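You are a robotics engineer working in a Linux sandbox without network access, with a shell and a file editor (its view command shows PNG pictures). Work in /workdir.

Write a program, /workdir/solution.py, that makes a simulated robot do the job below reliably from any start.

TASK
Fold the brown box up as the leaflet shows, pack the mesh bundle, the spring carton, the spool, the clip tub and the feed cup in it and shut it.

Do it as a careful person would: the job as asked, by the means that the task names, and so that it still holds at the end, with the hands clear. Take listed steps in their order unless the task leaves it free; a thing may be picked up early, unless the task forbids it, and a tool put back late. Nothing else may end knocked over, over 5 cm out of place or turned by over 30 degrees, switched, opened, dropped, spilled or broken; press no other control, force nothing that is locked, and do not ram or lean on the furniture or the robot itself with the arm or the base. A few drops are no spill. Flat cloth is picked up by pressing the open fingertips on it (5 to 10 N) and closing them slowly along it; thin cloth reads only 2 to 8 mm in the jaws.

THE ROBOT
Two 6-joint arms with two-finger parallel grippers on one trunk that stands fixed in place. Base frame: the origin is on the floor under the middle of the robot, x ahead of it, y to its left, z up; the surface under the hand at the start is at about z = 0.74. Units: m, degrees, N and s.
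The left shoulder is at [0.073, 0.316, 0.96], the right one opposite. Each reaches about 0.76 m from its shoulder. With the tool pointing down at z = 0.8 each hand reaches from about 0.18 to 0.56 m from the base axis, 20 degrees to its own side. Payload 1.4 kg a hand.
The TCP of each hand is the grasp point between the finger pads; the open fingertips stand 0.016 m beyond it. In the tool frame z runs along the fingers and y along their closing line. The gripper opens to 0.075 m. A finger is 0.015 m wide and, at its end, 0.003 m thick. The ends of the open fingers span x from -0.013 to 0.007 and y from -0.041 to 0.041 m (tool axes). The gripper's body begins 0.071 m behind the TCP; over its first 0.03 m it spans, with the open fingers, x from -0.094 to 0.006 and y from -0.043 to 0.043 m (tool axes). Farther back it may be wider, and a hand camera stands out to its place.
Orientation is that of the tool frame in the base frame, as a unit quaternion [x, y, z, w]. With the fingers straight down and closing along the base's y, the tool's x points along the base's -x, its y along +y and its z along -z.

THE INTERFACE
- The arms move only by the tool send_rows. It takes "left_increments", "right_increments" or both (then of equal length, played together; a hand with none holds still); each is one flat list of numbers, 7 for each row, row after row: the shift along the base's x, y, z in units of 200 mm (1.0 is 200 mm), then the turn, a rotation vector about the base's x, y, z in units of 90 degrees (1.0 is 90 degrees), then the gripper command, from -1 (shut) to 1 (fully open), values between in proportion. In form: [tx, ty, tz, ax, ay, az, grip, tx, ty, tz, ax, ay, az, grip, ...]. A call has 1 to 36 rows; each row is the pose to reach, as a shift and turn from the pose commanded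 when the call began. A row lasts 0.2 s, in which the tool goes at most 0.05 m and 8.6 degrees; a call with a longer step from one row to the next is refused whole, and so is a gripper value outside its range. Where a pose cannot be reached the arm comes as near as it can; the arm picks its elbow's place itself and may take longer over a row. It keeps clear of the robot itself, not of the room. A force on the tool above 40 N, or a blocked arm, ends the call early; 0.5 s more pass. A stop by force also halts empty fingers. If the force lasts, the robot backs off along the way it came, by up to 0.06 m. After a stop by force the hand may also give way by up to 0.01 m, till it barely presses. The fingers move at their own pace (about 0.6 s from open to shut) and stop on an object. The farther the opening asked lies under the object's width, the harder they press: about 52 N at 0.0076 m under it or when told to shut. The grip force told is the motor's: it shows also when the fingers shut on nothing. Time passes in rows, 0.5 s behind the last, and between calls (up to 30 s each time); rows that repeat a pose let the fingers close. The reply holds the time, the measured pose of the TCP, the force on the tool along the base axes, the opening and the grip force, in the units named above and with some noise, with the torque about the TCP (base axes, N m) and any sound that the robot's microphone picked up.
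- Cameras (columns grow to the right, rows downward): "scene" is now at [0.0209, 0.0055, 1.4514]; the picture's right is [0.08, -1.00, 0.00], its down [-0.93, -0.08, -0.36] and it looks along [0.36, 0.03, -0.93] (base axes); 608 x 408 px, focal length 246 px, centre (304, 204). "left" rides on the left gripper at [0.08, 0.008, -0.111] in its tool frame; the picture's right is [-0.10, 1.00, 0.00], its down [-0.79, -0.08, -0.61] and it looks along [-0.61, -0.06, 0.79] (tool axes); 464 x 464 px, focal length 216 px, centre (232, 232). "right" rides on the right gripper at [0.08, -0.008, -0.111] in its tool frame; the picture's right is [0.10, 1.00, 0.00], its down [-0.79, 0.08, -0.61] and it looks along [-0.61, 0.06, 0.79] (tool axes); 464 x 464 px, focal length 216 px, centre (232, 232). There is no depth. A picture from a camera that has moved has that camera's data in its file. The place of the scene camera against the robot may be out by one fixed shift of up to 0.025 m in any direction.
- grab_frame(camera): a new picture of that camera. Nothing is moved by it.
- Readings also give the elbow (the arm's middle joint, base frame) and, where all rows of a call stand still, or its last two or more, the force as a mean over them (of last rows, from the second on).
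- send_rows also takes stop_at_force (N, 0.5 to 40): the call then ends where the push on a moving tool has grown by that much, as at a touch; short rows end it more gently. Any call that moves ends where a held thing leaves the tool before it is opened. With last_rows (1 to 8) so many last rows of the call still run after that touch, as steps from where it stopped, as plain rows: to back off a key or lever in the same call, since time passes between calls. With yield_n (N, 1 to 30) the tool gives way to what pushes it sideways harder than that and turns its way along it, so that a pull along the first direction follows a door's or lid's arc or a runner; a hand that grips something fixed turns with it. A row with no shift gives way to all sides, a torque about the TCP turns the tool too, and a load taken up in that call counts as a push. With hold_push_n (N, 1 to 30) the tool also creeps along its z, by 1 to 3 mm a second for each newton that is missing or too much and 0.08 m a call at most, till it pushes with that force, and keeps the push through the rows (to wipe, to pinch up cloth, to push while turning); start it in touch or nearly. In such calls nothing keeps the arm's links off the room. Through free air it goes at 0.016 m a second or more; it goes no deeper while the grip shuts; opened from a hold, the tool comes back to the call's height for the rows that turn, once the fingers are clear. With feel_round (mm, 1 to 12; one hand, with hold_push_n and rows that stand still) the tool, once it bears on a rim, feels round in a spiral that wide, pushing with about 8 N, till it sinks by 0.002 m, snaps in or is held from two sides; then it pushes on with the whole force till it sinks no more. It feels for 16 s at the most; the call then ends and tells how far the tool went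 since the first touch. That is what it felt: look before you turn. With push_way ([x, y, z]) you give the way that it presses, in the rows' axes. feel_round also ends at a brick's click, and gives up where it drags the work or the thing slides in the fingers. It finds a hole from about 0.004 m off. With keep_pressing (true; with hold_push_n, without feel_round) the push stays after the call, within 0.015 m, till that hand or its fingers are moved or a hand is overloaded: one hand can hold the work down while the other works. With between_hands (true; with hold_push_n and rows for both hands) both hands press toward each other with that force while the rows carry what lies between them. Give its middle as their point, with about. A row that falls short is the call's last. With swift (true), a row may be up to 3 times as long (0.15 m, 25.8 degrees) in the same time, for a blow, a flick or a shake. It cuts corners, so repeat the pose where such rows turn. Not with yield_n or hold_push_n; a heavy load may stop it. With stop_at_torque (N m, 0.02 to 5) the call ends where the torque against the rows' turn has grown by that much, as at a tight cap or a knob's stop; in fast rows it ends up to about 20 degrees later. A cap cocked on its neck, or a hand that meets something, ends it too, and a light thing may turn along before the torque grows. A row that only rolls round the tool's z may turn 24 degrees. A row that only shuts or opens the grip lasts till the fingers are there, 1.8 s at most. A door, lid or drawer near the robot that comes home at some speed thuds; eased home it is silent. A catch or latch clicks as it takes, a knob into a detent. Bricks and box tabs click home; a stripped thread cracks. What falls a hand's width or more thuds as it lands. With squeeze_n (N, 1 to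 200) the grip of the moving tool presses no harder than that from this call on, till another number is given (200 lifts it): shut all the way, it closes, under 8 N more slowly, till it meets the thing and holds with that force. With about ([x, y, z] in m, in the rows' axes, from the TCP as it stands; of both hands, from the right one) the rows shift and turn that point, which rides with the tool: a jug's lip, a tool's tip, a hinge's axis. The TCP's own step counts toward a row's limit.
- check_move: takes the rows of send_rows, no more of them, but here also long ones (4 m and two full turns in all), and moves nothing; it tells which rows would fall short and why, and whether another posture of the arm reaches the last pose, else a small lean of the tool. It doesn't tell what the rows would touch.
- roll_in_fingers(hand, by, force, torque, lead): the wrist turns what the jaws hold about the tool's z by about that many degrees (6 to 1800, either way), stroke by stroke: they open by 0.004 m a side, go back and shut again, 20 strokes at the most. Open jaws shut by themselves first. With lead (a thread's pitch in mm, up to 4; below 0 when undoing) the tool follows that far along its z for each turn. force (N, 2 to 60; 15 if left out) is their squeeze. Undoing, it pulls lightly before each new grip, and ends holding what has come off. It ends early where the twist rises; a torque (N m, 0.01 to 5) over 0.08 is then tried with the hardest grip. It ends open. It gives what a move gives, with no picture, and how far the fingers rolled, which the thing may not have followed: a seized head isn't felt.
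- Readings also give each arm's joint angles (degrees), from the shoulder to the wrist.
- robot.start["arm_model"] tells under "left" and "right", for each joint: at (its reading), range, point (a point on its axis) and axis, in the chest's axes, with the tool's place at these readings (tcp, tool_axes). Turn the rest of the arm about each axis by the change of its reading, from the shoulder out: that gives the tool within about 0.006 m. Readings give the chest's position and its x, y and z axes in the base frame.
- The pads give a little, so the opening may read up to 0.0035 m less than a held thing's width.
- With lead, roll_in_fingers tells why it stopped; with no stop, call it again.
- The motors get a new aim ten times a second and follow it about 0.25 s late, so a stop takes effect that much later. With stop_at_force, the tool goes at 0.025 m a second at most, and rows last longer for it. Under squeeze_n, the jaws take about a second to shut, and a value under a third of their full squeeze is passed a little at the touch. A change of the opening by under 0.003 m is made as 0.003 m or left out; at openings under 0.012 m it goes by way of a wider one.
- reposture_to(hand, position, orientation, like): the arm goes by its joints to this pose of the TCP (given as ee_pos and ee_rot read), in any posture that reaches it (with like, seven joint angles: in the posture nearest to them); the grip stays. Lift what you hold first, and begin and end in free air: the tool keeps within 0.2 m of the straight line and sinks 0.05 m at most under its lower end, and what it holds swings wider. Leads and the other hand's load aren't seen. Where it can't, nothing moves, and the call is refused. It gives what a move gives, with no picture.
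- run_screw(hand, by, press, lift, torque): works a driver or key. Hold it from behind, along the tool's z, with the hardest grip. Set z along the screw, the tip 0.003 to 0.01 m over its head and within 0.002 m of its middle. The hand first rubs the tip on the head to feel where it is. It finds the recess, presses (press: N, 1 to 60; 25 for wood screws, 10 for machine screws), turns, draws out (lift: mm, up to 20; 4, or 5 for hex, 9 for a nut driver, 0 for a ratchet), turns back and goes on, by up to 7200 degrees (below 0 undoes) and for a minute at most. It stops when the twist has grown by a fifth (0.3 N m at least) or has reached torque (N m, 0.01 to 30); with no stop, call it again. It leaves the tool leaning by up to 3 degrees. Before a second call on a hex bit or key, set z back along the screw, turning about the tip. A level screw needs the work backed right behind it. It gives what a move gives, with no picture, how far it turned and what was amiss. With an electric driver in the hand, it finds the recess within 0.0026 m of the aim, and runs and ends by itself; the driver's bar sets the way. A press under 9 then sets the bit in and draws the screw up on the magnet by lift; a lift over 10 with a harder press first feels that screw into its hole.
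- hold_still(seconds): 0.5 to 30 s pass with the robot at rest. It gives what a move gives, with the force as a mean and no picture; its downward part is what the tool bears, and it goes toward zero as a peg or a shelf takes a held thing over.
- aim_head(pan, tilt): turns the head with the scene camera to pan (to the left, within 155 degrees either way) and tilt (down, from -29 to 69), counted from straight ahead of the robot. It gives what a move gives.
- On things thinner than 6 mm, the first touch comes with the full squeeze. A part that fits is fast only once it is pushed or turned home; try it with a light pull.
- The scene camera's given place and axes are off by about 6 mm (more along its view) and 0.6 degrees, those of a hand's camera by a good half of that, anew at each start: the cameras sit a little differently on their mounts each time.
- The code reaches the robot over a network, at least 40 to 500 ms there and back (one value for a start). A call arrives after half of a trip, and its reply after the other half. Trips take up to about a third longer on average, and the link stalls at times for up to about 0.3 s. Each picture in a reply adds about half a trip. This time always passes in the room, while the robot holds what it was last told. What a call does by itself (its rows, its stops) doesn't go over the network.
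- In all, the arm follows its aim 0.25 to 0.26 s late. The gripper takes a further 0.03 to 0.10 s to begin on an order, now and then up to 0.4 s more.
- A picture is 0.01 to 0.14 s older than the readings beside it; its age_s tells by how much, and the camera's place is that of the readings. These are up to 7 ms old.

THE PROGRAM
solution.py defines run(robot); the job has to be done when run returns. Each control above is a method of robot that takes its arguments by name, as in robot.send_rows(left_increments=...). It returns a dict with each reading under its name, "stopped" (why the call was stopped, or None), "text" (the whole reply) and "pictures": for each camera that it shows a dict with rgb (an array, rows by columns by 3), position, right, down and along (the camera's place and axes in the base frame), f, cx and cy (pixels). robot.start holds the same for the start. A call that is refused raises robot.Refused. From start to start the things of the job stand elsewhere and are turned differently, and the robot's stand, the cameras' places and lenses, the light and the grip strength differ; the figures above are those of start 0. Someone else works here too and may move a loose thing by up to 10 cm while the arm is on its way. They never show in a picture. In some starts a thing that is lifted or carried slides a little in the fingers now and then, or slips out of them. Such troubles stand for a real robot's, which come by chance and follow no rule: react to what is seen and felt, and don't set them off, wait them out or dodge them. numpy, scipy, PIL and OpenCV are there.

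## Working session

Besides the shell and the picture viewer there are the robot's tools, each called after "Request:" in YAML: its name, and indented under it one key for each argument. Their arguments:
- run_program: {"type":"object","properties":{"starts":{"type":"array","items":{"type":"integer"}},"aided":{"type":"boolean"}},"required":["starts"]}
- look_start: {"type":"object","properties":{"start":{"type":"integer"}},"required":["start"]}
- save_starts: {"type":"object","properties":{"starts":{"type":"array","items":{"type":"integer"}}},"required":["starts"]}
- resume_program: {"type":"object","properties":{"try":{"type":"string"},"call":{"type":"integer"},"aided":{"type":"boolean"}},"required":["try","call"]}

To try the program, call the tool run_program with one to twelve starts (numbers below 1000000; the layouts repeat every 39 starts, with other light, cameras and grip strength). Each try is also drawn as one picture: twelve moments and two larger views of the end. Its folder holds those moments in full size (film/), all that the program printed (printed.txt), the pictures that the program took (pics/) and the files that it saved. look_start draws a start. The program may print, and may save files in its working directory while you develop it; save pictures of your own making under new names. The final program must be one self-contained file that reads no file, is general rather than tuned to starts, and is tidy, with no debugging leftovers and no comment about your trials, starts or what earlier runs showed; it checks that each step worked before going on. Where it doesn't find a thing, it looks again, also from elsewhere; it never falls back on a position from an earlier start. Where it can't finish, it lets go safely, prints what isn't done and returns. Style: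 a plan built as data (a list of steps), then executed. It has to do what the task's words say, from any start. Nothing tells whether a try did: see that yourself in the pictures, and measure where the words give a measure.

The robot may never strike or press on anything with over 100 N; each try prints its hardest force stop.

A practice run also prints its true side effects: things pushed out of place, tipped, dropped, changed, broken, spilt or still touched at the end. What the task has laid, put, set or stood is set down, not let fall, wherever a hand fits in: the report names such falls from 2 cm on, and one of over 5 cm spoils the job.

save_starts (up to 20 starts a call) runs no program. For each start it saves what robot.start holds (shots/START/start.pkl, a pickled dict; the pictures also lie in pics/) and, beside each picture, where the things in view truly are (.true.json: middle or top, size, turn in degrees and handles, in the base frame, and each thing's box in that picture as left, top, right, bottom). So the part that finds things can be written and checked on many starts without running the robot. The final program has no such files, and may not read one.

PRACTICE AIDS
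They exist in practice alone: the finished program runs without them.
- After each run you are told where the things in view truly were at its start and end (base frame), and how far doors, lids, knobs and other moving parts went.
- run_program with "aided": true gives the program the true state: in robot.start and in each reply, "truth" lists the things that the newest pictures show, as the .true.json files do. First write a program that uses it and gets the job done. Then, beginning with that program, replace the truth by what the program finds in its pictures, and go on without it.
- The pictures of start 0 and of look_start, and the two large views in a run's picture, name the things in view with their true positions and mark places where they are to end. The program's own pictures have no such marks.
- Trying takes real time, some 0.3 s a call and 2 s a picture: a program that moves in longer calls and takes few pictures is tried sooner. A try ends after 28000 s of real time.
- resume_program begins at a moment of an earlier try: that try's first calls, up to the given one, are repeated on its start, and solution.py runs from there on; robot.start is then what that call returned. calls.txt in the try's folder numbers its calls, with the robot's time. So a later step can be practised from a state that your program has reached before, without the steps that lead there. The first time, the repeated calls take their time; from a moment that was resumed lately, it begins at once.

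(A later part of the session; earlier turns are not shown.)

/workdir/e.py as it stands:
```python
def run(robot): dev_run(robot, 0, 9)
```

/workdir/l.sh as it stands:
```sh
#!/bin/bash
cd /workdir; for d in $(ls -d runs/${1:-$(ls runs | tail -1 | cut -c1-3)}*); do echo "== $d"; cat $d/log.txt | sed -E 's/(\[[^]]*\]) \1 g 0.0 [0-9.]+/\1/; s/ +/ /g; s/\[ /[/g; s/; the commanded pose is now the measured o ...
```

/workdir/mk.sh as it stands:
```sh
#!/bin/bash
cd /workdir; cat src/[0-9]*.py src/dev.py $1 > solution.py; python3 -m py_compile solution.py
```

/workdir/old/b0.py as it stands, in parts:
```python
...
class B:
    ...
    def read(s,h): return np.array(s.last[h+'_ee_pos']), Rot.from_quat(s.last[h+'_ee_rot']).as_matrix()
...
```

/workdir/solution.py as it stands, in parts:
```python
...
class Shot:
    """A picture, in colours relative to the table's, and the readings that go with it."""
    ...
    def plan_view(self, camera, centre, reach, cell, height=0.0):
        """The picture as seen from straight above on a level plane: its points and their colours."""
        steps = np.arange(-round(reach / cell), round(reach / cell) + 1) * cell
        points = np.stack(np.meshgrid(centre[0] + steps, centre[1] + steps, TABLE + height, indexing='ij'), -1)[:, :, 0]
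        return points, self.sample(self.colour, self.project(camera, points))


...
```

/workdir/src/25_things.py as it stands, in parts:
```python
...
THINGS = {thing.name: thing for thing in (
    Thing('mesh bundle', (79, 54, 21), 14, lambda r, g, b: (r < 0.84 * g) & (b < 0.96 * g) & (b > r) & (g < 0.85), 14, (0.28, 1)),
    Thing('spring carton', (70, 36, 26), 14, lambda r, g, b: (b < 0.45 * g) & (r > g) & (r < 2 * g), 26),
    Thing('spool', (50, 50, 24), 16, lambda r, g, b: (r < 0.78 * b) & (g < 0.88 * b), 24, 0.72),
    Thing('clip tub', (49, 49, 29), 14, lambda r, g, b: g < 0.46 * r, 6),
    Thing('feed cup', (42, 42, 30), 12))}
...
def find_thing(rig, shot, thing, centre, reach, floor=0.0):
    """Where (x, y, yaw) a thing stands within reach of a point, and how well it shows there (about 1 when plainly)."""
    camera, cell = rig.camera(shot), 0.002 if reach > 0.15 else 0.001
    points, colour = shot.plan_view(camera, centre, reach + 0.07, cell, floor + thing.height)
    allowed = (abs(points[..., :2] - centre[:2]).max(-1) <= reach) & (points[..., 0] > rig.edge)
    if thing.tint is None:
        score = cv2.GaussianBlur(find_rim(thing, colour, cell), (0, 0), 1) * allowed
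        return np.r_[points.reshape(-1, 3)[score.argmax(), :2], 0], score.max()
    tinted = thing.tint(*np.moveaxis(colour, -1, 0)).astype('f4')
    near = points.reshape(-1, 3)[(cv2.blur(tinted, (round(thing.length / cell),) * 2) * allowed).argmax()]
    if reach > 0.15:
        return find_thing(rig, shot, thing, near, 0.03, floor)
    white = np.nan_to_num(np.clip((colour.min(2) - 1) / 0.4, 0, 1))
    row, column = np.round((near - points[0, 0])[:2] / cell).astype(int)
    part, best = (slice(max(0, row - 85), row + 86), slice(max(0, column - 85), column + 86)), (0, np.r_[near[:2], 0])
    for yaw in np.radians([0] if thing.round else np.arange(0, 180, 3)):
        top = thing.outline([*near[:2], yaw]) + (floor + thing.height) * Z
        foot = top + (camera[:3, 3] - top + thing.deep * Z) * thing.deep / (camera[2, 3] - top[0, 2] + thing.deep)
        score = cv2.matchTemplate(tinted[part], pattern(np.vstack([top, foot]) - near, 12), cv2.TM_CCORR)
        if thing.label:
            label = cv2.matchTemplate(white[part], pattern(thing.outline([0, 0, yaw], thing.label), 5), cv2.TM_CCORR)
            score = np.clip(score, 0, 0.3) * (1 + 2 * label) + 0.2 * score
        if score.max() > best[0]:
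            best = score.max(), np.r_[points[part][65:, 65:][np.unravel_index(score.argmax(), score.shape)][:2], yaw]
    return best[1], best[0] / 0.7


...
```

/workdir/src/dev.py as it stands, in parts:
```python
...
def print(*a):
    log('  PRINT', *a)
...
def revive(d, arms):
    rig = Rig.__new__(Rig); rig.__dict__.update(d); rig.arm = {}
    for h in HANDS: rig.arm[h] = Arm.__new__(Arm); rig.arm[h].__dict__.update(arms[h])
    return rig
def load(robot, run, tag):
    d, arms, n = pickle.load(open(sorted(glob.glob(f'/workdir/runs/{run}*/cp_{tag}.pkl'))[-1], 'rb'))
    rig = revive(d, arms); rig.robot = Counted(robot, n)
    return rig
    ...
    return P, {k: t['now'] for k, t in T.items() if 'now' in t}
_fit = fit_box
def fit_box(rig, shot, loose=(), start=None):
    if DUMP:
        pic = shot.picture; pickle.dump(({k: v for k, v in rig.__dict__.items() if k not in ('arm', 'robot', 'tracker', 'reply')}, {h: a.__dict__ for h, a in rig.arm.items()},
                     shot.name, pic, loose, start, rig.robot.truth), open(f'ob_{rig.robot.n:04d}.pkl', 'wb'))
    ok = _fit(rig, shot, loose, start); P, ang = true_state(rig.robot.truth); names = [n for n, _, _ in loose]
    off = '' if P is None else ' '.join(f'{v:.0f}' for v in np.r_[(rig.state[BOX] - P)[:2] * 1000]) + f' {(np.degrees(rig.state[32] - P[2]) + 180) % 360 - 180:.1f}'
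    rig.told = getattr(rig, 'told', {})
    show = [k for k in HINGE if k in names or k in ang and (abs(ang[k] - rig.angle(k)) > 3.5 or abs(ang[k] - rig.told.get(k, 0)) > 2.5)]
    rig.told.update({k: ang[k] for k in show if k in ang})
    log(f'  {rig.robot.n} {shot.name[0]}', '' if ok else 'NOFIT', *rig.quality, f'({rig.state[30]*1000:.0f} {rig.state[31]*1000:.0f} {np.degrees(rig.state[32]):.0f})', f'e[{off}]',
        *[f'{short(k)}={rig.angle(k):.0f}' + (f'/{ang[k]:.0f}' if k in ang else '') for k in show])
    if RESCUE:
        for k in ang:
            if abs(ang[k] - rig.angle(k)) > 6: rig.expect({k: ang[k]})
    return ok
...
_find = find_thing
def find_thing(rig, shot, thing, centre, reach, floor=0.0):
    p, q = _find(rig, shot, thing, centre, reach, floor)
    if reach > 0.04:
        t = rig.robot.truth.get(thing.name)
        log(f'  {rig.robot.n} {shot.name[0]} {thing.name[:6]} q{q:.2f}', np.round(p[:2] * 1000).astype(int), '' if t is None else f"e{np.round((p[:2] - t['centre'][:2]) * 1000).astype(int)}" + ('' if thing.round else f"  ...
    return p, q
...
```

Request:
run_program:
  starts: [0,4]
  aided: true

```text
start 0: the program ran to its end; ended at 255 s after 124 calls; force stops 0; side effects: none; picture: runs/092_start0/film.png
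truly, at the start (base frame, m): brown box middle [0.38, 0.136, 0.741], turned -176.0 degrees; mesh bundle middle [0.323, 0.534, 0.75], turned 56.0 degrees; brown box inside top [0.38, 0.134, 0.743], turned -176.0 degrees; spring carton middle [0.298, -0.258, 0.753], turned 9.0 degrees; spool middle [0.361, 0.371, 0.752], turned 5.0 degrees; clip tub middle [0.489, 0.439, 0.754], turned 139.0 degrees; feed cup middle [0.405, -0.374, 0.755], turned 1.0 degrees; brown box right back ear middle [0.275, 0.021, 0.741], turned to 0.0 degrees (shut 90.0, open 0.0); brown box right lid wing middle [0.291, -0.085, 0.741], turned to 0.0 degrees (shut 90.0, open 0.0); brown box back wall middle [0.387, 0.028, 0.741], turned to -0.0 degrees (shut 90.0, open 0.0); brown box lid middle [0.394, -0.075, 0.741], turned to 0.0 degrees (shut 90.0, open 0.0); brown box right side middle [0.267, 0.128, 0.741], turned to 0.0 degrees (shut 90.0, open 0.0); brown box lid flap middle [0.401, -0.173, 0.741], turned to 0.0 degrees (shut 90.0, open 0.0); brown box left lid wing middle [0.498, -0.071, 0.741], turned to 0.0 degrees (shut 90.0, open 0.0); brown box left back ear middle [0.5, 0.036, 0.741], turned to 0.0 degrees (shut 90.0, open 0.0); brown box right front ear middle [0.26, 0.238, 0.741], turned to -0.0 degrees (shut 90.0, open 0.0)
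truly, at the end (base frame, m): brown box middle [0.346, 0.109, 0.741], turned -178.0 degrees; mesh bundle middle [0.323, 0.534, 0.75], turned 56.0 degrees; brown box inside top [0.346, 0.107, 0.743], turned -178.0 degrees; spring carton middle [0.483, -0.39, 0.753], turned -2.0 degrees; feed cup middle [0.4, -0.391, 0.755], turned 2.0 degrees; brown box back wall middle [0.349, 0.001, 0.742], turned to 0.0 degrees (shut 90.0, open 0.0); brown box right side middle [0.233, 0.106, 0.742], turned to 0.2 degrees (shut 90.0, open 0.0); brown box left side middle [0.459, 0.112, 0.742], turned to 0.2 degrees (shut 90.0, open 0.0); brown box right back ear middle [0.236, -0.002, 0.742], turned to 0.2 degrees (shut 90.0, open 0.0); brown box front wall middle [0.343, 0.217, 0.742], turned to 0.2 degrees (shut 90.0, open 0.0); brown box left back ear middle [0.462, 0.005, 0.742], turned to 0.2 degrees (shut 90.0, open 0.0); brown box wall top middle [0.342, 0.242, 0.742], turned to -0.0 degrees (shut 90.0, open 0.0); brown box right front ear middle [0.23, 0.216, 0.742], turned to -0.0 degrees (shut 90.0, open 0.0); brown box lid middle [0.352, -0.102, 0.742], turned to -0.0 degrees (shut 90.0, open 0.0); brown box left front ear middle [0.456, 0.222, 0.742], turned to -0.0 degrees (shut 90.0, open 0.0); brown box inner wall middle [0.342, 0.267, 0.742], turned to -0.0 degrees (shut 90.0, open 0.0)
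truly, parts that move: brown box right back ear turns from 90 (shut) to 0 (open) degrees: 0 at the start, 0 to 0.2 on the way, 0.2 at the end; brown box right lid wing turns from 90 (shut) to 0 (open) degrees: 0 at the start, 0 to 0 on the way, 0 at the end; brown box back wall turns from 90 (shut) to 0 (open) degrees: -0 at the start, -0 to -0 on the way, 0 at the end; brown box lid turns from 90 (shut) to 0 (open) degrees: 0 at the start, 0 to 0 on the way, -0 at the end; brown box right side turns from 90 (shut) to 0 (open) degrees: 0 at the start, 0 to 0.2 on the way, 0.2 at the end; brown box lid flap turns from 90 (shut) to 0 (open) degrees: 0 at the start, 0 to 0 on the way, 0 at the end; brown box left lid wing turns from 90 (shut) to 0 (open) degrees: 0 at the start, 0 to 0 on the way, 0 at the end; brown box left back ear turns from 90 (shut) to 0 (open) degrees: 0 at the start, 0 to 0.2 on the way, 0.2 at the end

start 4: the program ran to its end; ended at 188 s after 87 calls; force stops 0; side effects: none; picture: runs/092_start4/film.png
truly, at the start (base frame, m): brown box middle [0.286, -0.059, 0.741], turned -4.0 degrees; mesh bundle middle [0.301, 0.34, 0.75], turned 115.0 degrees; brown box inside top [0.286, -0.058, 0.743], turned -4.0 degrees; spring carton middle [0.361, -0.518, 0.753], turned 166.0 degrees; spool middle [0.393, 0.386, 0.752], turned -105.0 degrees; clip tub middle [0.451, 0.272, 0.754], turned -94.0 degrees; feed cup middle [0.415, -0.327, 0.755], turned 109.0 degrees; brown box lid middle [0.302, 0.151, 0.741], turned to 0.0 degrees (shut 90.0, open 0.0); brown box right lid wing middle [0.405, 0.146, 0.741], turned to 0.0 degrees (shut 90.0, open 0.0); brown box lid flap middle [0.309, 0.25, 0.741], turned to 0.0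 degrees (shut 90.0, open 0.0); brown box back wall middle [0.294, 0.049, 0.741], turned to -0.0 degrees (shut 90.0, open 0.0); brown box left lid wing middle [0.199, 0.162, 0.741], turned to 0.0 degrees (shut 90.0, open 0.0); brown box right back ear middle [0.406, 0.039, 0.741], turned to 0.0 degrees (shut 90.0, open 0.0); brown box front wall middle [0.278, -0.167, 0.741], turned to -0.0 degrees (shut 90.0, open 0.0); brown box wall top middle [0.276, -0.192, 0.741], turned to -0.0 degrees (shut 90.0, open 0.0); brown box right front ear middle [0.39, -0.178, 0.741], turned to -0.0 degrees (shut 90.0, open 0.0)
truly, at the end (base frame, m): brown box middle [0.286, -0.059, 0.741], turned -4.0 degrees; mesh bundle middle [0.301, 0.34, 0.75], turned 115.0 degrees; brown box inside top [0.286, -0.058, 0.743], turned -4.0 degrees; spring carton middle [0.361, -0.518, 0.753], turned 166.0 degrees; spool middle [0.393, 0.386, 0.752], turned -105.0 degrees; clip tub middle [0.451, 0.272, 0.754], turned -94.0 degrees; feed cup middle [0.415, -0.327, 0.755], turned 109.0 degrees; brown box lid flap middle [0.309, 0.25, 0.741], turned to 0.0 degrees (shut 90.0, open 0.0); brown box inner wall middle [0.274, -0.217, 0.741], turned to 0.0 degrees (shut 90.0, open 0.0); brown box wall top middle [0.276, -0.192, 0.741], turned to -0.0 degrees (shut 90.0, open 0.0); brown box front wall middle [0.278, -0.167, 0.741], turned to -0.0 degrees (shut 90.0, open 0.0); brown box left front ear middle [0.165, -0.161, 0.741], turned to -0.0 degrees (shut 90.0, open 0.0); brown box left lid wing middle [0.199, 0.162, 0.741], turned to 0.0 degrees (shut 90.0, open 0.0); brown box right front ear middle [0.39, -0.178, 0.741], turned to -0.0 degrees (shut 90.0, open 0.0); brown box lid middle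 [0.302, 0.151, 0.741], turned to 0.0 degrees (shut 90.0, open 0.0); brown box right lid wing middle [0.405, 0.146, 0.741], turned to 0.0 degrees (shut 90.0, open 0.0)
truly, parts that move: brown box lid turns from 90 (shut) to 0 (open) degrees: 0 at the start, 0 to 0 on the way, 0 at the end; brown box right lid wing turns from 90 (shut) to 0 (open) degrees: 0 at the start, 0 to 0 on the way, 0 at the end; brown box lid flap turns from 90 (shut) to 0 (open) degrees: 0 at the start, 0 to 0 on the way, 0 at the end; brown box back wall turns from 90 (shut) to 0 (open) degrees: -0 at the start, -0 to -0 on the way, -0 at the end; brown box left lid wing turns from 90 (shut) to 0 (open) degrees: 0 at the start, 0 to 0 on the way, 0 at the end; brown box right back ear turns from 90 (shut) to 0 (open) degrees: 0 at the start, 0 to 0 on the way, 0 at the end; brown box front wall turns from 90 (shut) to 0 (open) degrees: -0 at the start, -0 to -0 on the way, -0 at the end; brown box wall top turns from 90 (shut) to 0 (open) degrees: -0 at the start, -0 to -0 on the way, -0 at the end
```

```bash
cd /workdir && ls runs | tail -3; ./l.sh 092; ./l.sh 093
```

```text
091_start25
092_start0
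092_start4
== runs/092_start0
#0 find the blank @0 t0
 3 s 298 0.99 (389 121 184) e[9 -15 -0.1]
#1 calibrate the left hand @3 t5
 8 l 259 0.91 (380 131 184) e[0 -5 -0.3]
 10 l 191 0.79 (380 130 183) e[0 -6 -0.5]
 12 l 197 0.89 (380 130 183) e[0 -6 -0.5]
 14 l 175 0.98 (379 130 183) e[-1 -6 -0.5]
 16 l 143 0.87 (379 130 183) e[-1 -6 -0.5]
#2 calibrate the right hand @17 t39
 22 r 226 0.95 (381 135 184) e[1 -1 0.2]
 24 r 152 0.81 (382 137 184) e[2 1 0.5]
 26 r 155 0.93 (384 139 185) e[4 3 0.9]
 28 r 206 0.96 (384 140 185) e[4 4 0.9]
 30 r 128 0.83 (384 140 185) e[4 4 0.9]
#3 find the things @31 t74
 32 s clip t q1.05 [487 443] e[-2 4]
 32 s feed c q1.33 [418 -368] e[13 6]
 32 s mesh b q1.22 [320 535] e[-3 1] 1
 32 s spool q1.26 [361 373] e[0 2]
 32 s spring q1.10 [309 -255] e[11 3] 0
#4 get the mesh bundle out of the way @32 t74
#5 get the spring carton out of the way @32 t74
 35 r spring q1.21 [308 -257] e[10 1] 3
 50 r spring q1.23 [490 -388] e[7 2] 2
#6 get the spool out of the way @50 t106
 53 l spool q1.06 [356 376] e[-5 5]
 67 l spool q1.01 [429 402] e[-7 6]
#7 get the clip tub out of the way @67 t135
#8 get the feed cup out of the way @67 t135
 71 r feed c q2.17 [413 -370] e[8 4]
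 PRINT get the feed cup out of the way: the feed cup is not in the fingers
 84 s 337 0.99 (384 140 185) e[4 4 0.9]
 87 r feed c q2.05 [405 -303] e[6 1]
 89 r feed c q2.29 [406 -302] e[7 2]
 98 r feed c q2.35 [408 -387] e[8 4]
#9 square the blank @98 t199
 101 l 131 0.89 (384 140 185) e[4 4 0.9]
 110 l 139 0.83 (357 113 183) e[5 2 1.1]
 PRINT square the blank: the box did not follow
 114 s 303 0.99 (356 115 183) e[5 3 1.0]
 116 l 130 0.85 (357 115 183) e[5 3 1.0]
 124 l 134 0.84 (351 111 183) e[5 2 0.8]
#end @124 t254 pics 32
== runs/092_start4
#0 find the blank @0 t0
 3 s 247 0.91 (283 -67 -4) e[-3 -8 -0.0]
#1 calibrate the left hand @3 t4
 8 l 140 0.97 (295 -64 -4) e[9 -5 -0.3]
 10 l 102 0.91 (295 -61 -5) e[9 -2 -0.6]
 12 l 102 0.85 (294 -63 -5) e[9 -3 -0.4]
 14 l 100 0.91 (295 -62 -4) e[9 -3 -0.2]
 16 l 88 0.77 (295 -62 -4) e[10 -3 -0.3]
#2 calibrate the right hand @17 t34
 22 r 155 0.91 (288 -68 -5) e[2 -9 -1.3]
 24 r 120 0.73 (288 -69 -5) e[2 -9 -1.3]
 26 r 154 0.87 (287 -70 -5) e[2 -10 -1.2]
 28 r 108 1.0 (286 -71 -5) e[1 -12 -1.2]
 30 r 78 0.84 (286 -71 -5) e[0 -12 -1.2]
#3 find the things @31 t65
 32 s clip t q0.95 [457 258] e[6 -14]
 32 s feed c q1.56 [412 -340] e[-3 -13]
 32 s mesh b q1.22 [308 327] e[7 -13] -1
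 32 s spool q1.26 [400 372] e[7 -14]
 32 s spring q1.16 [355 -530] e[-6 -12] -7
#4 get the mesh bundle out of the way @32 t65
 35 l mesh b q0.59 [309 340] e[8 0] 2
 37 s mesh b q1.22 [308 327] e[7 -13] -1
 39 l mesh b q0.55 [309 340] e[8 0] 2
 41 s mesh b q1.22 [308 327] e[7 -13] -1
 43 l mesh b q0.59 [309 340] e[8 0] 2
 45 s mesh b q1.22 [308 327] e[7 -13] -1
 PRINT get the mesh bundle out of the way: the mesh bundle is not to be made out
 46 s 223 0.99 (286 -71 -5) e[0 -12 -1.1]
 49 l mesh b q0.54 [310 340] e[9 0] 2
 51 s mesh b q1.22 [308 327] e[7 -13] -1
 53 l mesh b q0.57 [309 340] e[8 0] -1
 55 s mesh b q1.22 [308 327] e[7 -13] -1
 57 l mesh b q0.60 [309 340] e[8 0] 2
 59 s mesh b q1.22 [308 327] e[7 -13] -1
 PRINT get the mesh bundle out of the way: the mesh bundle is not to be made out
 60 s 223 0.99 (286 -72 -5) e[0 -12 -1.0]
 63 l mesh b q0.56 [310 340] e[9 0] 2
 65 s mesh b q1.22 [308 327] e[7 -13] -1
 67 l mesh b q0.57 [309 340] e[8 0] 2
 69 s mesh b q1.22 [308 327] e[7 -13] -1
 71 l mesh b q0.59 [309 340] e[8 0] 2
 73 s mesh b q1.22 [308 327] e[7 -13] -1
 PRINT get the mesh bundle out of the way: the mesh bundle is not to be made out
 74 s 222 0.99 (286 -72 -5) e[0 -12 -1.0]
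 77 l mesh b q0.57 [309 340] e[8 0] 2
 79 s mesh b q1.22 [308 327] e[7 -13] -1
 81 l mesh b q0.54 [310 340] e[9 0] 2
 83 s mesh b q1.22 [307 327] e[6 -13] -1
 85 l mesh b q0.57 [309 340] e[8 0] 2
 87 s mesh b q1.22 [308 327] e[7 -13] -1
 PRINT get the mesh bundle out of the way: the mesh bundle is not to be made out
 PRINT Not done: get the mesh bundle out of the way; get the spring carton out of the way; get the spool out of the way; get the clip tub out of the way; get the feed cup out of the way; square the bl
#end @87 t188 pics 45
19:17
19:17ls: cannot access 'runs/093*': No such file or directory
```

```bash
cd /workdir && ls runs/092_start0/pics | head -40 | tr '\n' ' '; sed -n 66,90p runs/092_start0/calls.txt | cut -c1-150; cat m.py
```

```text
000_left.json 000_left.png 000_right.json 000_right.png 000_scene.json 000_scene.png 003_scene.json 003_scene.png 004_left.json 004_left.png 009_left.json 009_left.png 011_left.json 011_left.png 014_left.json 014_left.png 017_left.json 017_left.png 019_left.json 019_left.png 022_right.json 022_right.png 027_right.json 027_right.png 029_right.json 029_right.png 032_right.json 032_right.png 035_right.json 035_right.png 037_right.json 037_right.png 040_scene.json 040_scene.png 041_scene.json 041_scene.png 043_right.json 043_right.png 062_right.json 062_right.png 66 135.4 s send_rows
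67 135.8 s grab_frame
68 139.7 s send_rows
69 140.1 s grab_frame
70 143.5 s send_rows
71 143.8 s grab_frame
72 146.5 s send_rows
73 147.8 s send_rows
74 149.1 s send_rows
75 155.5 s send_rows
76 157.5 s send_rows
77 160.0 s send_rows
78 161.5 s send_rows
79 163.6 s send_rows
80 165.1 s send_rows
81 167.2 s send_rows
82 170.3 s send_rows
83 173.5 s send_rows
84 173.9 s grab_frame
85 174.5 s grab_frame
86 177.8 s send_rows
87 178.2 s grab_frame
88 180.5 s send_rows
89 180.8 s grab_frame
90 183.6 s send_rows
#!/usr/bin/env python3
"""m.py RUN cols scale name... : montage of a run's pictures (hand pictures turned 180)"""
import sys,glob,cv2,numpy as np
run=sorted(glob.glob(f'/workdir/runs/{sys.argv[1]}*'))[-1]; cols=int(sys.argv[2]); sc=float(sys.argv[3])
fs=[]
for n in sys.argv[4:]:
    crop=None
    if '@' in n: n,c=n.split('@'); crop=[int(x) for x in c.split(',')]
    fs+=[(f,crop) for f in sorted(glob.glob(f'{run}/pics/{n}*.png')) or sorted(glob.glob(f'{run}/{n}*.png')) or sorted(glob.glob(f'{run}/{n}*.jpg'))]
ims=[]
for f,c in fs:
    im=cv2.imread(f)
    if im.shape[:2]==(464,464): im=im[::-1,::-1]
    if c: im=im[c[1]:c[3],c[0]:c[2]]
    im=cv2.resize(im,None,fx=sc,fy=sc,interpolation=cv2.INTER_CUBIC if sc>1 else cv2.INTER_AREA)
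    cv2.putText(im,f.split('/')[-1][:-4],(3,14),0,0.5,(0,255,255),1); ims.append(im)
H=max(i.shape[0] for i in ims);W=max(i.shape[1] for i in ims)
o=np.zeros((H*(-(-len(ims)//cols)),W*min(cols,len(ims)),3),np.uint8)
for k,i in enumerate(ims): o[H*(k//cols):H*(k//cols)+i.shape[0],W*(k%cols):W*(k%cols)+i.shape[1]]=i
cv2.imwrite('/workdir/pics/m.png',o);print(o.shape)
```

```bash
cd /workdir && ls runs/092_start0/pics/*.png | xargs -n1 basename | tr '\n' ' '; echo; ls runs/092_start4/pics/*.png | xargs -n1 basename | tr '\n' ' ' | cut -c1-400; cat runs/092_start0/log.txt | sed -n 28,36p; ls runs/092_start0
```

```text
000_left.png 000_right.png 000_scene.png 003_scene.png 004_left.png 009_left.png 011_left.png 014_left.png 017_left.png 019_left.png 022_right.png 027_right.png 029_right.png 032_right.png 035_right.png 037_right.png 040_scene.png 041_scene.png 043_right.png 062_right.png 064_scene.png 066_left.png 083_left.png 086_scene.png 088_right.png 104_scene.png 105_scene.png 107_right.png 109_right.png 120_right.png 123_left.png 134_left.png 138_scene.png 140_left.png 149_left.png 
000_left.png 000_right.png 000_scene.png 003_scene.png 004_left.png 009_left.png 011_left.png 014_left.png 016_left.png 019_left.png 022_right.png 027_right.png 029_right.png 032_right.png 035_right.png 037_right.png 040_scene.png 041_scene.png 043_left.png 046_scene.png 048_left.png 051_scene.png 053_left.png 056_scene.png 057_scene.png 058_scene.png 060_left.png 063_scene.png 065_left.png 068_sc
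#7 get the clip tub out of the way @67 t135
#8 get the feed cup out of the way @67 t135
  71 r feed c q2.17 [ 413 -370] e[8 4]
  PRINT get the feed cup out of the way: the feed cup is not in the fingers
  84 s  337 0.99 (384 140 185) e[4 4 0.9]
  87 r feed c q2.05 [ 405 -303] e[6 1]
  89 r feed c q2.29 [ 406 -302] e[7 2]
  98 r feed c q2.35 [ 408 -387] e[8 4]
#9 square the blank @98 t199
calls.txt
cp_0.pkl
cp_1.pkl
cp_10.pkl
cp_2.pkl
cp_3.pkl
cp_4.pkl
cp_5.pkl
cp_6.pkl
cp_7.pkl
cp_8.pkl
cp_9.pkl
film
film.png
log.txt
ob_0003.pkl
ob_0008.pkl
ob_0010.pkl
ob_0012.pkl
ob_0014.pkl
ob_0016.pkl
ob_0022.pkl
ob_0024.pkl
ob_0026.pkl
ob_0028.pkl
ob_0030.pkl
ob_0084.pkl
ob_0101.pkl
ob_0110.pkl
ob_0114.pkl
ob_0116.pkl
ob_0124.pkl
pics
printed.txt
solution.py
```

```bash
cd /workdir && ./m.py 092_start0 2 1 088_right 107_right 086_scene 104_scene && cp pics/m.png pics/m1.png && ./m.py 092_start4 2 1 043_left 041_scene
```

```text
(928, 1216, 3)
(464, 1216, 3)
```

View /workdir/pics/m1.png

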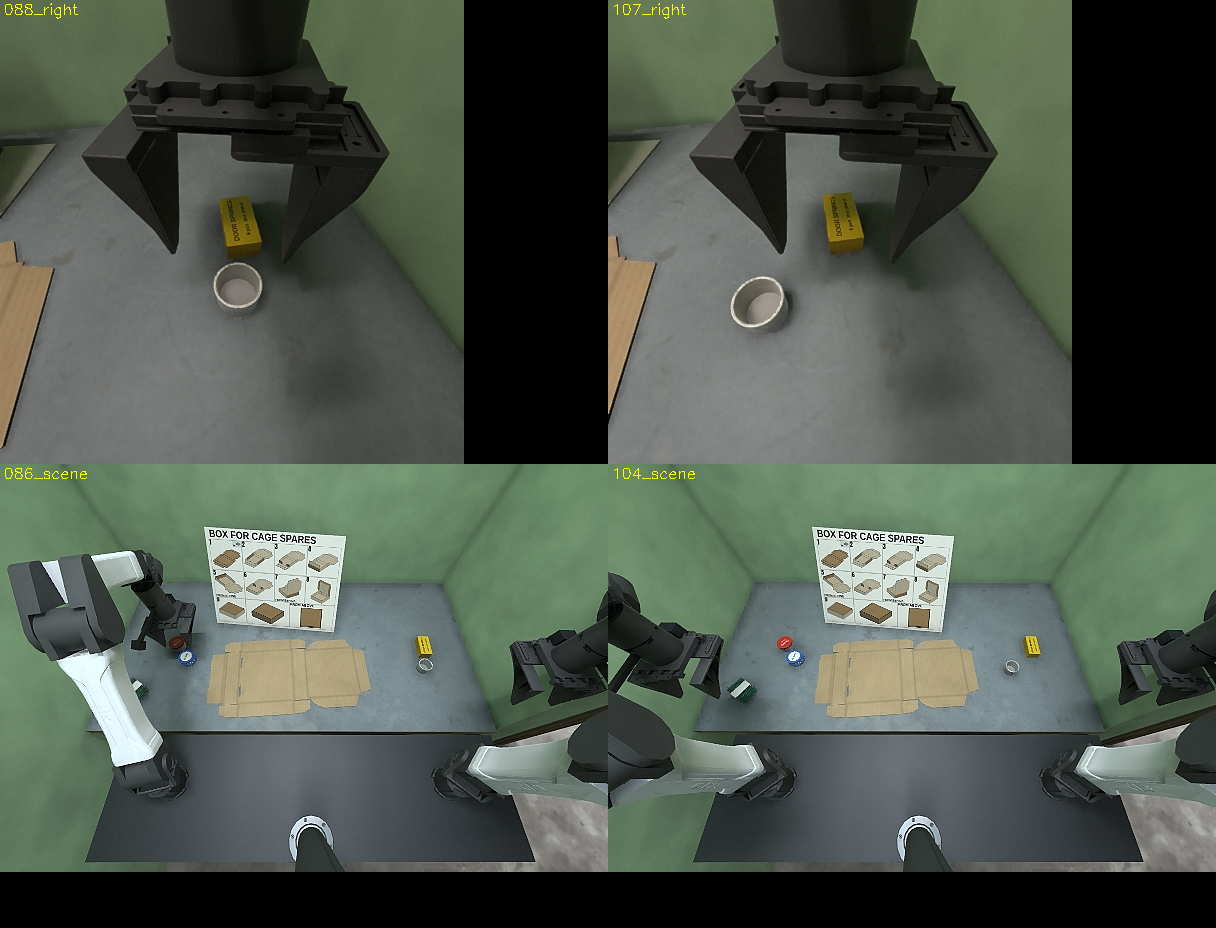

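View /workdir/pics/m.png

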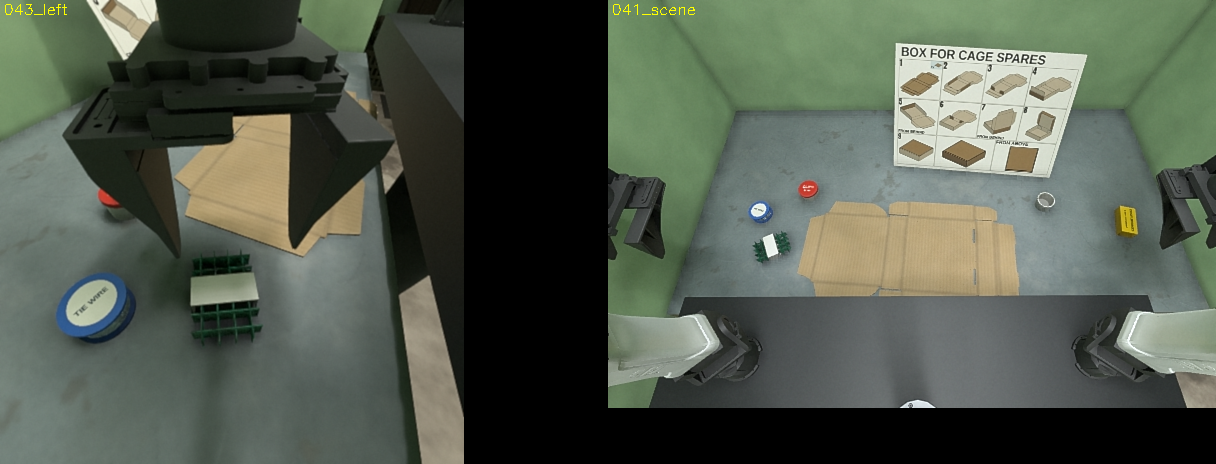

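```bash
cd /workdir && cat off.py; cat runs/092_start4/pics/043_left.json | head -30 | tr -d '\n ' ; python3 - <<'E'
import re
s=open('/workdir/src/dev.py').read()
s=s.replace("""    if DUMP:
        pic = shot.picture; pickle.dump(({k: v for k, v in rig.__dict__.items() if k not in ('arm', 'robot', 'tracker', 'reply')}, {h: a.__dict__ for h, a in rig.arm.items()},
                     shot.name, pic, loose, start, rig.robot.truth), open(f'ob_{rig.robot.n:04d}.pkl', 'wb'))
""","""    dump(rig, shot, 'ob', loose, start)
""")
s=s.replace("_fit = fit_box\n","""def dump(rig, shot, kind, *args):
    if DUMP: pickle.dump(({k: v for k, v in rig.__dict__.items() if k not in ('arm', 'robot', 'tracker', 'reply')}, {h: a.__dict__ for h, a in rig.arm.items()},
                     shot.name, shot.picture, *args, rig.robot.truth), open(f'{kind}_{rig.robot.n:04d}.pkl', 'wb'))
_fit = fit_box
""")
s=s.replace("""    if reach > 0.04:
""","""    if reach > 0.04:
        if reach < 0.2: dump(rig, shot, 'th', thing.name, (centre, reach, floor))
""")
open('/workdir/src/dev.py','w').write(s)
E
```

```text
import os; os.makedirs('/tmp/o',exist_ok=True); os.chdir('/tmp/o')
src=open('/workdir/solution.py').read(); exec(src)
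class R0: start=None; Refused=Exception
{"position":[0.2809,0.4087,0.9328],"right":[0.958,0.2809,-0.0587],"down":[0.2551,-0.74,0.6223],"along":[0.1313,-0.6111,-0.7806],"f":216.3,"cx":232.0,"cy":232.0,"age_s":0.094}
```

```bash
cd /workdir && cat > /tmp/ed.py <<'E'
import sys
def sub(f,a,b,n=1):
    p='/workdir/src/'+f; s=open(p).read()
    if s.count(a)<1 or (n==1 and s.count(a)>1): print('!!',f,s.count(a),a[:70]); return
    open(p,'w').write(s.replace(a,b))
E
cp /tmp/ed.py /workdir/edlib.py
python3 - <<'E'
exec(open('/workdir/edlib.py').read())
sub('25_things.py',"""    white = np.nan_to_num(""","""    tinted = cv2.morphologyEx(tinted, cv2.MORPH_CLOSE, np.ones((11, 11)))
    white = np.nan_to_num(""")
E
echo 'def run(robot): dev_run(robot)' > e.py; ./mk.sh e.py
cat > /tmp/t.py <<'E'
exec(open('/workdir/off.py').read())
import builtins, json; P=builtins.print
d,arms,*_=pickle.load(open('/workdir/runs/092_start4/ob_0046.pkl','rb')); rig=revive(d,arms)
for f in ('043_left','048_left','041_scene'):
    j=json.load(open(f'/workdir/runs/092_start4/pics/{f}.json')); j['rgb']=cv2.imread(f'/workdir/runs/092_start4/pics/{f}.png')[...,::-1].copy()
    sh=Shot(rig,f[4:],j); rig.camera=lambda s:s.given
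    P(f,_find(rig,sh,THINGS['mesh bundle'],np.array([.3,.34]),.13))
    pts,col=sh.plan_view(sh.given,(.3,.34),.08,.001,.021)
    t=THINGS['mesh bundle'].tint(*np.moveaxis(col,-1,0))
    w=np.nan_to_num(np.clip((col.min(2) - 1) / 0.4, 0, 1))
    cv2.imwrite(f'/workdir/pics/t{f}.png',cv2.resize(np.hstack([np.nan_to_num(col[...,::-1])*110,np.dstack([t*255]*3),np.dstack([w*255]*3)]).clip(0,255).astype('u1'),None,fx=2,fy=2))
cv2.imwrite('/workdir/pics/m.png',np.vstack([cv2.imread(f'/workdir/pics/t{f}.png') for f in ('043_left','041_scene')]))
E
python3 /tmp/t.py
```

```text
043_left (array([0.3, 0.3, 2. ]), np.float32(0.6118427))
048_left (array([0.3, 0.3, 2. ]), np.float32(0.5722059))
041_scene (array([0.3, 0.3, 2. ]), np.float32(1.2177176))
```

View /workdir/pics/m.png

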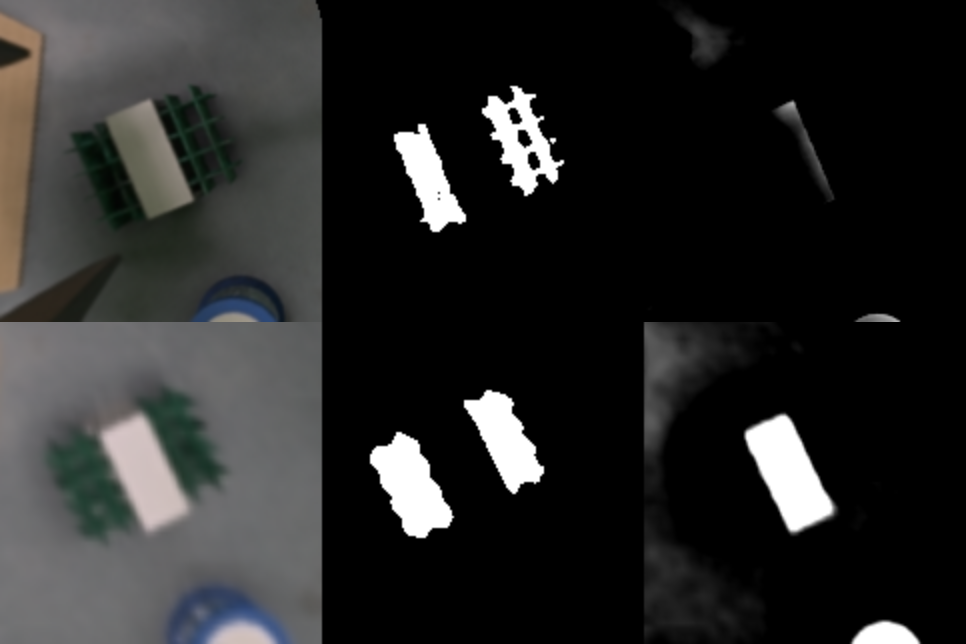

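```bash
cd /workdir && python3 - <<'E'
exec(open('/workdir/edlib.py').read())
sub('25_things.py',"""    white = np.nan_to_num(np.clip((colour.min(2) - 1) / 0.4, 0, 1))
""","""    pale = np.nan_to_num(colour.min(2), nan=0.5)
    white = np.clip((pale / cv2.blur(pale, (61, 61)) - 1.1) / 0.3, 0, 1)
""")
E
./mk.sh e.py; python3 /tmp/t.py
```

```text
043_left (array([0.3, 0.3, 1.9]), np.float32(1.2248677))
048_left (array([0.3, 0.3, 1.9]), np.float32(1.2267977))
041_scene (array([0.3, 0.3, 2. ]), np.float32(1.2264504))
```

Request:
run_program:
  starts: [0,4,25]
  aided: true

```text
start 0: the program ran to its end; ended at 598 s after 267 calls; force stops 0; side effects: none; picture: runs/093_start0/film.png
truly, at the start (base frame, m): brown box middle [0.38, 0.136, 0.741], turned -176.0 degrees; mesh bundle middle [0.323, 0.534, 0.75], turned 56.0 degrees; brown box inside top [0.38, 0.134, 0.743], turned -176.0 degrees; spring carton middle [0.298, -0.258, 0.753], turned 9.0 degrees; spool middle [0.361, 0.371, 0.752], turned 5.0 degrees; clip tub middle [0.489, 0.439, 0.754], turned 139.0 degrees; feed cup middle [0.405, -0.374, 0.755], turned 1.0 degrees; brown box right back ear middle [0.275, 0.021, 0.741], turned to 0.0 degrees (shut 90.0, open 0.0); brown box right lid wing middle [0.291, -0.085, 0.741], turned to 0.0 degrees (shut 90.0, open 0.0); brown box back wall middle [0.387, 0.028, 0.741], turned to -0.0 degrees (shut 90.0, open 0.0); brown box lid middle [0.394, -0.075, 0.741], turned to 0.0 degrees (shut 90.0, open 0.0); brown box right side middle [0.267, 0.128, 0.741], turned to 0.0 degrees (shut 90.0, open 0.0); brown box lid flap middle [0.401, -0.173, 0.741], turned to 0.0 degrees (shut 90.0, open 0.0); brown box left lid wing middle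 [0.498, -0.071, 0.741], turned to 0.0 degrees (shut 90.0, open 0.0); brown box left back ear middle [0.5, 0.036, 0.741], turned to 0.0 degrees (shut 90.0, open 0.0); brown box right front ear middle [0.26, 0.238, 0.741], turned to -0.0 degrees (shut 90.0, open 0.0)
truly, at the end (base frame, m): brown box middle [0.347, 0.109, 0.741], turned -178.0 degrees; mesh bundle middle [0.323, 0.534, 0.75], turned 56.0 degrees; brown box inside top [0.347, 0.108, 0.743], turned -178.0 degrees; spring carton middle [0.484, -0.392, 0.753], turned -1.0 degrees; spool middle [0.437, 0.396, 0.752], turned -10.0 degrees; clip tub middle [0.489, 0.439, 0.754], turned 139.0 degrees; feed cup middle [0.364, -0.389, 0.755], turned 17.0 degrees; brown box inner wall middle [0.341, 0.265, 0.75], turned to 23.3 degrees (shut 90.0, open 0.0); brown box right front ear middle [0.23, 0.216, 0.742], turned to 0.4 degrees (shut 90.0, open 0.0); brown box wall top middle [0.342, 0.243, 0.742], turned to -0.8 degrees (shut 90.0, open 0.0); brown box front wall middle [0.343, 0.218, 0.742], turned to 0.4 degrees (shut 90.0, open 0.0); brown box lid flap middle [0.358, -0.2, 0.741], turned to 0.0 degrees (shut 90.0, open 0.0); brown box left front ear middle [0.439, 0.223, 0.762], turned to -4.1 degrees (shut 90.0, open 0.0); brown box right lid wing middle [0.251, -0.108, 0.742], turned to 0.0 degrees (shut 90.0, open 0.0); brown box right side middle [0.234, 0.105, 0.742], turned to 0.3 degrees (shut 90.0, open 0.0)
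truly, parts that move: brown box right back ear turns from 90 (shut) to 0 (open) degrees: 0 at the start, 0 to 0.3 on the way, 0.3 at the end; brown box right lid wing turns from 90 (shut) to 0 (open) degrees: 0 at the start, 0 to 0 on the way, 0 at the end; brown box back wall turns from 90 (shut) to 0 (open) degrees: -0 at the start, -0 to 0.2 on the way, 0.1 at the end; brown box lid turns from 90 (shut) to 0 (open) degrees: 0 at the start, 0 to 0 on the way, -0 at the end; brown box right side turns from 90 (shut) to 0 (open) degrees: 0 at the start, 0 to 0.3 on the way, 0.3 at the end; brown box lid flap turns from 90 (shut) to 0 (open) degrees: 0 at the start, 0 to 0 on the way, 0 at the end; brown box left lid wing turns from 90 (shut) to 0 (open) degrees: 0 at the start, 0 to 0.2 on the way, 0.2 at the end; brown box left back ear turns from 90 (shut) to 0 (open) degrees: 0 at the start, -20.8 to 0.4 on the way, -4.1 at the end

start 4: the program ran to its end; ended at 355 s after 182 calls; force stops 0; side effects: none; picture: runs/093_start4/film.png
truly, at the start (base frame, m): brown box middle [0.286, -0.059, 0.741], turned -4.0 degrees; mesh bundle middle [0.301, 0.34, 0.75], turned 115.0 degrees; brown box inside top [0.286, -0.058, 0.743], turned -4.0 degrees; spring carton middle [0.361, -0.518, 0.753], turned 166.0 degrees; spool middle [0.393, 0.386, 0.752], turned -105.0 degrees; clip tub middle [0.451, 0.272, 0.754], turned -94.0 degrees; feed cup middle [0.415, -0.327, 0.755], turned 109.0 degrees; brown box lid middle [0.302, 0.151, 0.741], turned to 0.0 degrees (shut 90.0, open 0.0); brown box right lid wing middle [0.405, 0.146, 0.741], turned to 0.0 degrees (shut 90.0, open 0.0); brown box lid flap middle [0.309, 0.25, 0.741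], turned to 0.0 degrees (shut 90.0, open 0.0); brown box back wall middle [0.294, 0.049, 0.741], turned to -0.0 degrees (shut 90.0, open 0.0); brown box left lid wing middle [0.199, 0.162, 0.741], turned to 0.0 degrees (shut 90.0, open 0.0); brown box right back ear middle [0.406, 0.039, 0.741], turned to 0.0 degrees (shut 90.0, open 0.0); brown box front wall middle [0.278, -0.167, 0.741], turned to -0.0 degrees (shut 90.0, open 0.0); brown box wall top middle [0.276, -0.192, 0.741], turned to -0.0 degrees (shut 90.0, open 0.0); brown box right front ear middle [0.39, -0.178, 0.741], turned to -0.0 degrees (shut 90.0, open 0.0)
truly, at the end (base frame, m): brown box middle [0.335, -0.099, 0.742], turned 0.0 degrees; mesh bundle middle [0.482, 0.398, 0.75], turned -177.0 degrees; brown box inside top [0.335, -0.097, 0.743], turned 0.0 degrees; spring carton middle [0.361, -0.518, 0.753], turned 166.0 degrees; spool middle [0.327, 0.395, 0.752], turned -119.0 degrees; clip tub middle [0.389, 0.431, 0.754], turned -94.0 degrees; feed cup middle [0.417, -0.379, 0.755], turned 108.0 degrees; brown box inner wall middle [0.334, -0.253, 0.753], turned to 32.0 degrees (shut 90.0, open 0.0); brown box left front ear middle [0.221, -0.208, 0.742], turned to 0.0 degrees (shut 90.0, open 0.0); brown box wall top middle [0.334, -0.232, 0.742], turned to -0.1 degrees (shut 90.0, open 0.0); brown box front wall middle [0.334, -0.207, 0.742], turned to -0.4 degrees (shut 90.0, open 0.0); brown box lid flap middle [0.337, 0.211, 0.742], turned to 0.0 degrees (shut 90.0, open 0.0); brown box right front ear middle [0.447, -0.21, 0.742], turned to 0.1 degrees (shut 90.0, open 0.0); brown box left lid wing middle [0.233, 0.116, 0.742], turned to 0.0 degrees (shut 90.0, open 0.0); brown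 box left side middle [0.222, -0.098, 0.742], turned to 0.3 degrees (shut 90.0, open 0.0); brown box lid middle [0.337, 0.113, 0.741], turned to 0.0 degrees (shut 90.0, open 0.0)
truly, parts that move: brown box lid turns from 90 (shut) to 0 (open) degrees: 0 at the start, 0 to 0 on the way, 0 at the end; brown box right lid wing turns from 90 (shut) to 0 (open) degrees: 0 at the start, 0 to 0 on the way, 0 at the end; brown box lid flap turns from 90 (shut) to 0 (open) degrees: 0 at the start, 0 to 0 on the way, 0 at the end; brown box back wall turns from 90 (shut) to 0 (open) degrees: -0 at the start, -0 to 0.1 on the way, 0 at the end; brown box left lid wing turns from 90 (shut) to 0 (open) degrees: 0 at the start, 0 to 0 on the way, 0 at the end; brown box right back ear turns from 90 (shut) to 0 (open) degrees: 0 at the start, 0 to 0.3 on the way, 0.3 at the end; brown box front wall turns from 90 (shut) to 0 (open) degrees: -0 at the start, -0.6 to -0 on the way, -0.4 at the end; brown box wall top turns from 90 (shut) to 0 (open) degrees: -0 at the start, -1.3 to 1.7 on the way, -0.1 at the end

start 25: the program ran to its end; ended at 424 s after 221 calls; force stops 3, the hardest at 40 N; side effects: none; picture: runs/093_start25/film.png
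truly, at the start (base frame, m): brown box middle [0.378, 0.141, 0.741], turned -178.0 degrees; mesh bundle middle [0.301, 0.398, 0.75], turned -98.0 degrees; brown box inside top [0.379, 0.139, 0.743], turned -178.0 degrees; spring carton middle [0.365, -0.343, 0.753], turned -99.0 degrees; spool middle [0.402, 0.428, 0.752], turned 62.0 degrees; clip tub middle [0.54, 0.387, 0.754], turned -44.0 degrees; feed cup middle [0.518, -0.258, 0.755], turned 28.0 degrees; brown box wall top middle [0.375, 0.274, 0.741], turned to -0.0 degrees (shut 90.0, open 0.0); brown box inner wall middle [0.374, 0.299, 0.741], turned to 0.0 degrees (shut 90.0, open 0.0); brown box front wall middle [0.376, 0.249, 0.741], turned to -0.0 degrees (shut 90.0, open 0.0); brown box right front ear middle [0.263, 0.248, 0.741], turned to -0.0 degrees (shut 90.0, open 0.0); brown box right side middle [0.265, 0.138, 0.741], turned to 0.0 degrees (shut 90.0, open 0.0); brown box left front ear middle [0.488, 0.254, 0.741], turned to -0.0 degrees (shut 90.0, open 0.0); brown box left side middle [0.492, 0.144, 0.741], turned to 0.0 degrees (shut 90.0, open 0.0); brown box lid flap middle [0.387, -0.169, 0.741], turned to 0.0 degrees (shut 90.0, open 0.0); brown box back wall middle [0.381, 0.033, 0.741], turned to -0.0 degrees (shut 90.0, open 0.0)
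truly, at the end (base frame, m): brown box middle [0.355, 0.117, 0.741], turned -180.0 degrees; mesh bundle middle [0.498, 0.468, 0.75], turned -180.0 degrees; brown box inside top [0.355, 0.116, 0.743], turned -180.0 degrees; spring carton middle [0.449, -0.375, 0.753], turned 1.0 degrees; spool middle [0.402, 0.428, 0.752], turned 62.0 degrees; clip tub middle [0.54, 0.387, 0.754], turned -44.0 degrees; feed cup middle [0.364, -0.379, 0.755], turned 28.0 degrees; brown box inner wall middle [0.354, 0.272, 0.752], turned to 31.0 degrees (shut 90.0, open 0.0); brown box right front ear middle [0.241, 0.227, 0.742], turned to 0.2 degrees (shut 90.0, open 0.0); brown box wall top middle [0.354, 0.25, 0.742], turned to -0.5 degrees (shut 90.0, open 0.0); brown box front wall middle [0.354, 0.226, 0.742], turned to 0.2 degrees (shut 90.0, open 0.0); brown box lid flap middle [0.357, -0.193, 0.741], turned to 0.0 degrees (shut 90.0, open 0.0); brown box left front ear middle [0.464, 0.228, 0.752], turned to 0.0 degrees (shut 90.0, open 0.0); brown box right side middle [0.242, 0.116, 0.742], turned to 0.2 degrees (shut 90.0, open 0.0); brown box right lid wing middle [0.253, -0.098, 0.742], turned to 0.1 degrees (shut 90.0, open 0.0); brown box lid middle [0.356, -0.094, 0.742], turned to -0.0 degrees (shut 90.0, open 0.0)
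truly, parts that move: brown box wall top turns from 90 (shut) to 0 (open) degrees: -0 at the start, -1.4 to 1.5 on the way, -0.5 at the end; brown box inner wall turns from 90 (shut) to 0 (open) degrees: 0 at the start, 0 to 68.8 on the way, 31 at the end; brown box front wall turns from 90 (shut) to 0 (open) degrees: -0 at the start, -0.7 to 0.3 on the way, 0.2 at the end; brown box right front ear turns from 90 (shut) to 0 (open) degrees: -0 at the start, -0 to 0.2 on the way, 0.2 at the end; brown box right side turns from 90 (shut) to 0 (open) degrees: 0 at the start, 0 to 0.2 on the way, 0.2 at the end; brown box left front ear turns from 90 (shut) to 0 (open) degrees: -0 at the start, -0 to -0 on the way, 0 at the end; brown box left side turns from 90 (shut) to 0 (open) degrees: 0 at the start, 0 to 64 on the way, 29.7 at the end; brown box lid flap turns from 90 (shut) to 0 (open) degrees: 0 at the start, 0 to 0 on the way, 0 at the end
```

```bash
cd /workdir; for s in 0 4 25; do echo == $s; grep -E '^#|PRINT|Error|File' runs/093_start$s/log.txt | cut -c1-150 | awk '/^#/{h=$0; next} {if(h)print h; h=""; print} END{print h}'; done
```

```text
== 0
#9 square the blank @76 t159
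  PRINT square the blank: the box did not follow
#11 fold the left side up @133 t283
  PRINT fold the left side up: the box is not to be made out
#12 fold the right side up @232 t528
  PRINT fold the right side up: out of reach
  PRINT fold the right side up: out of reach
  PRINT fold the right side up: out of reach
  PRINT fold the right side up: out of reach
  PRINT Not done: fold the right side up; square the blank; turn the front ears in; crease the inner wall; straighten the left side; straighten the ri
#end @267 t598 pics 50
== 4
#11 fold the left side up @155 t298
  PRINT fold the left side up: stopped in row 21 (right hand): the arm was blocked (arm near the robot's body); the commanded pose is now the measured
  PRINT fold the left side up: out of reach
  PRINT fold the left side up: out of reach
  PRINT fold the left side up: out of reach
  PRINT Not done: fold the left side up; fold the right side up; square the blank; turn the front ears in; crease the inner wall; straighten the left 
#end @182 t355 pics 35
== 25
#11 fold the left side up @133 t248
  PRINT fold the left side up: stopped in row 29 (left hand): the arm was blocked (hand on something outside); the commanded pose is now the measured 
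  PRINT fold the left side up: stopped in row 1 (left hand): the force on the tool passed its limit at 40 N (the readings are from after the stop); th
  PRINT fold the left side up: stopped in row 2 (left hand): the force on the tool passed its limit at 40 N (the readings are from after the stop); th
  PRINT fold the left side up: stopped in row 2 (left hand): the force on the tool passed its limit at 40 N (the readings are from after the stop); th
  PRINT Not done: fold the left side up; fold the right side up; square the blank; turn the front ears in; crease the inner wall; straighten the left 
#end @221 t424 pics 39
```

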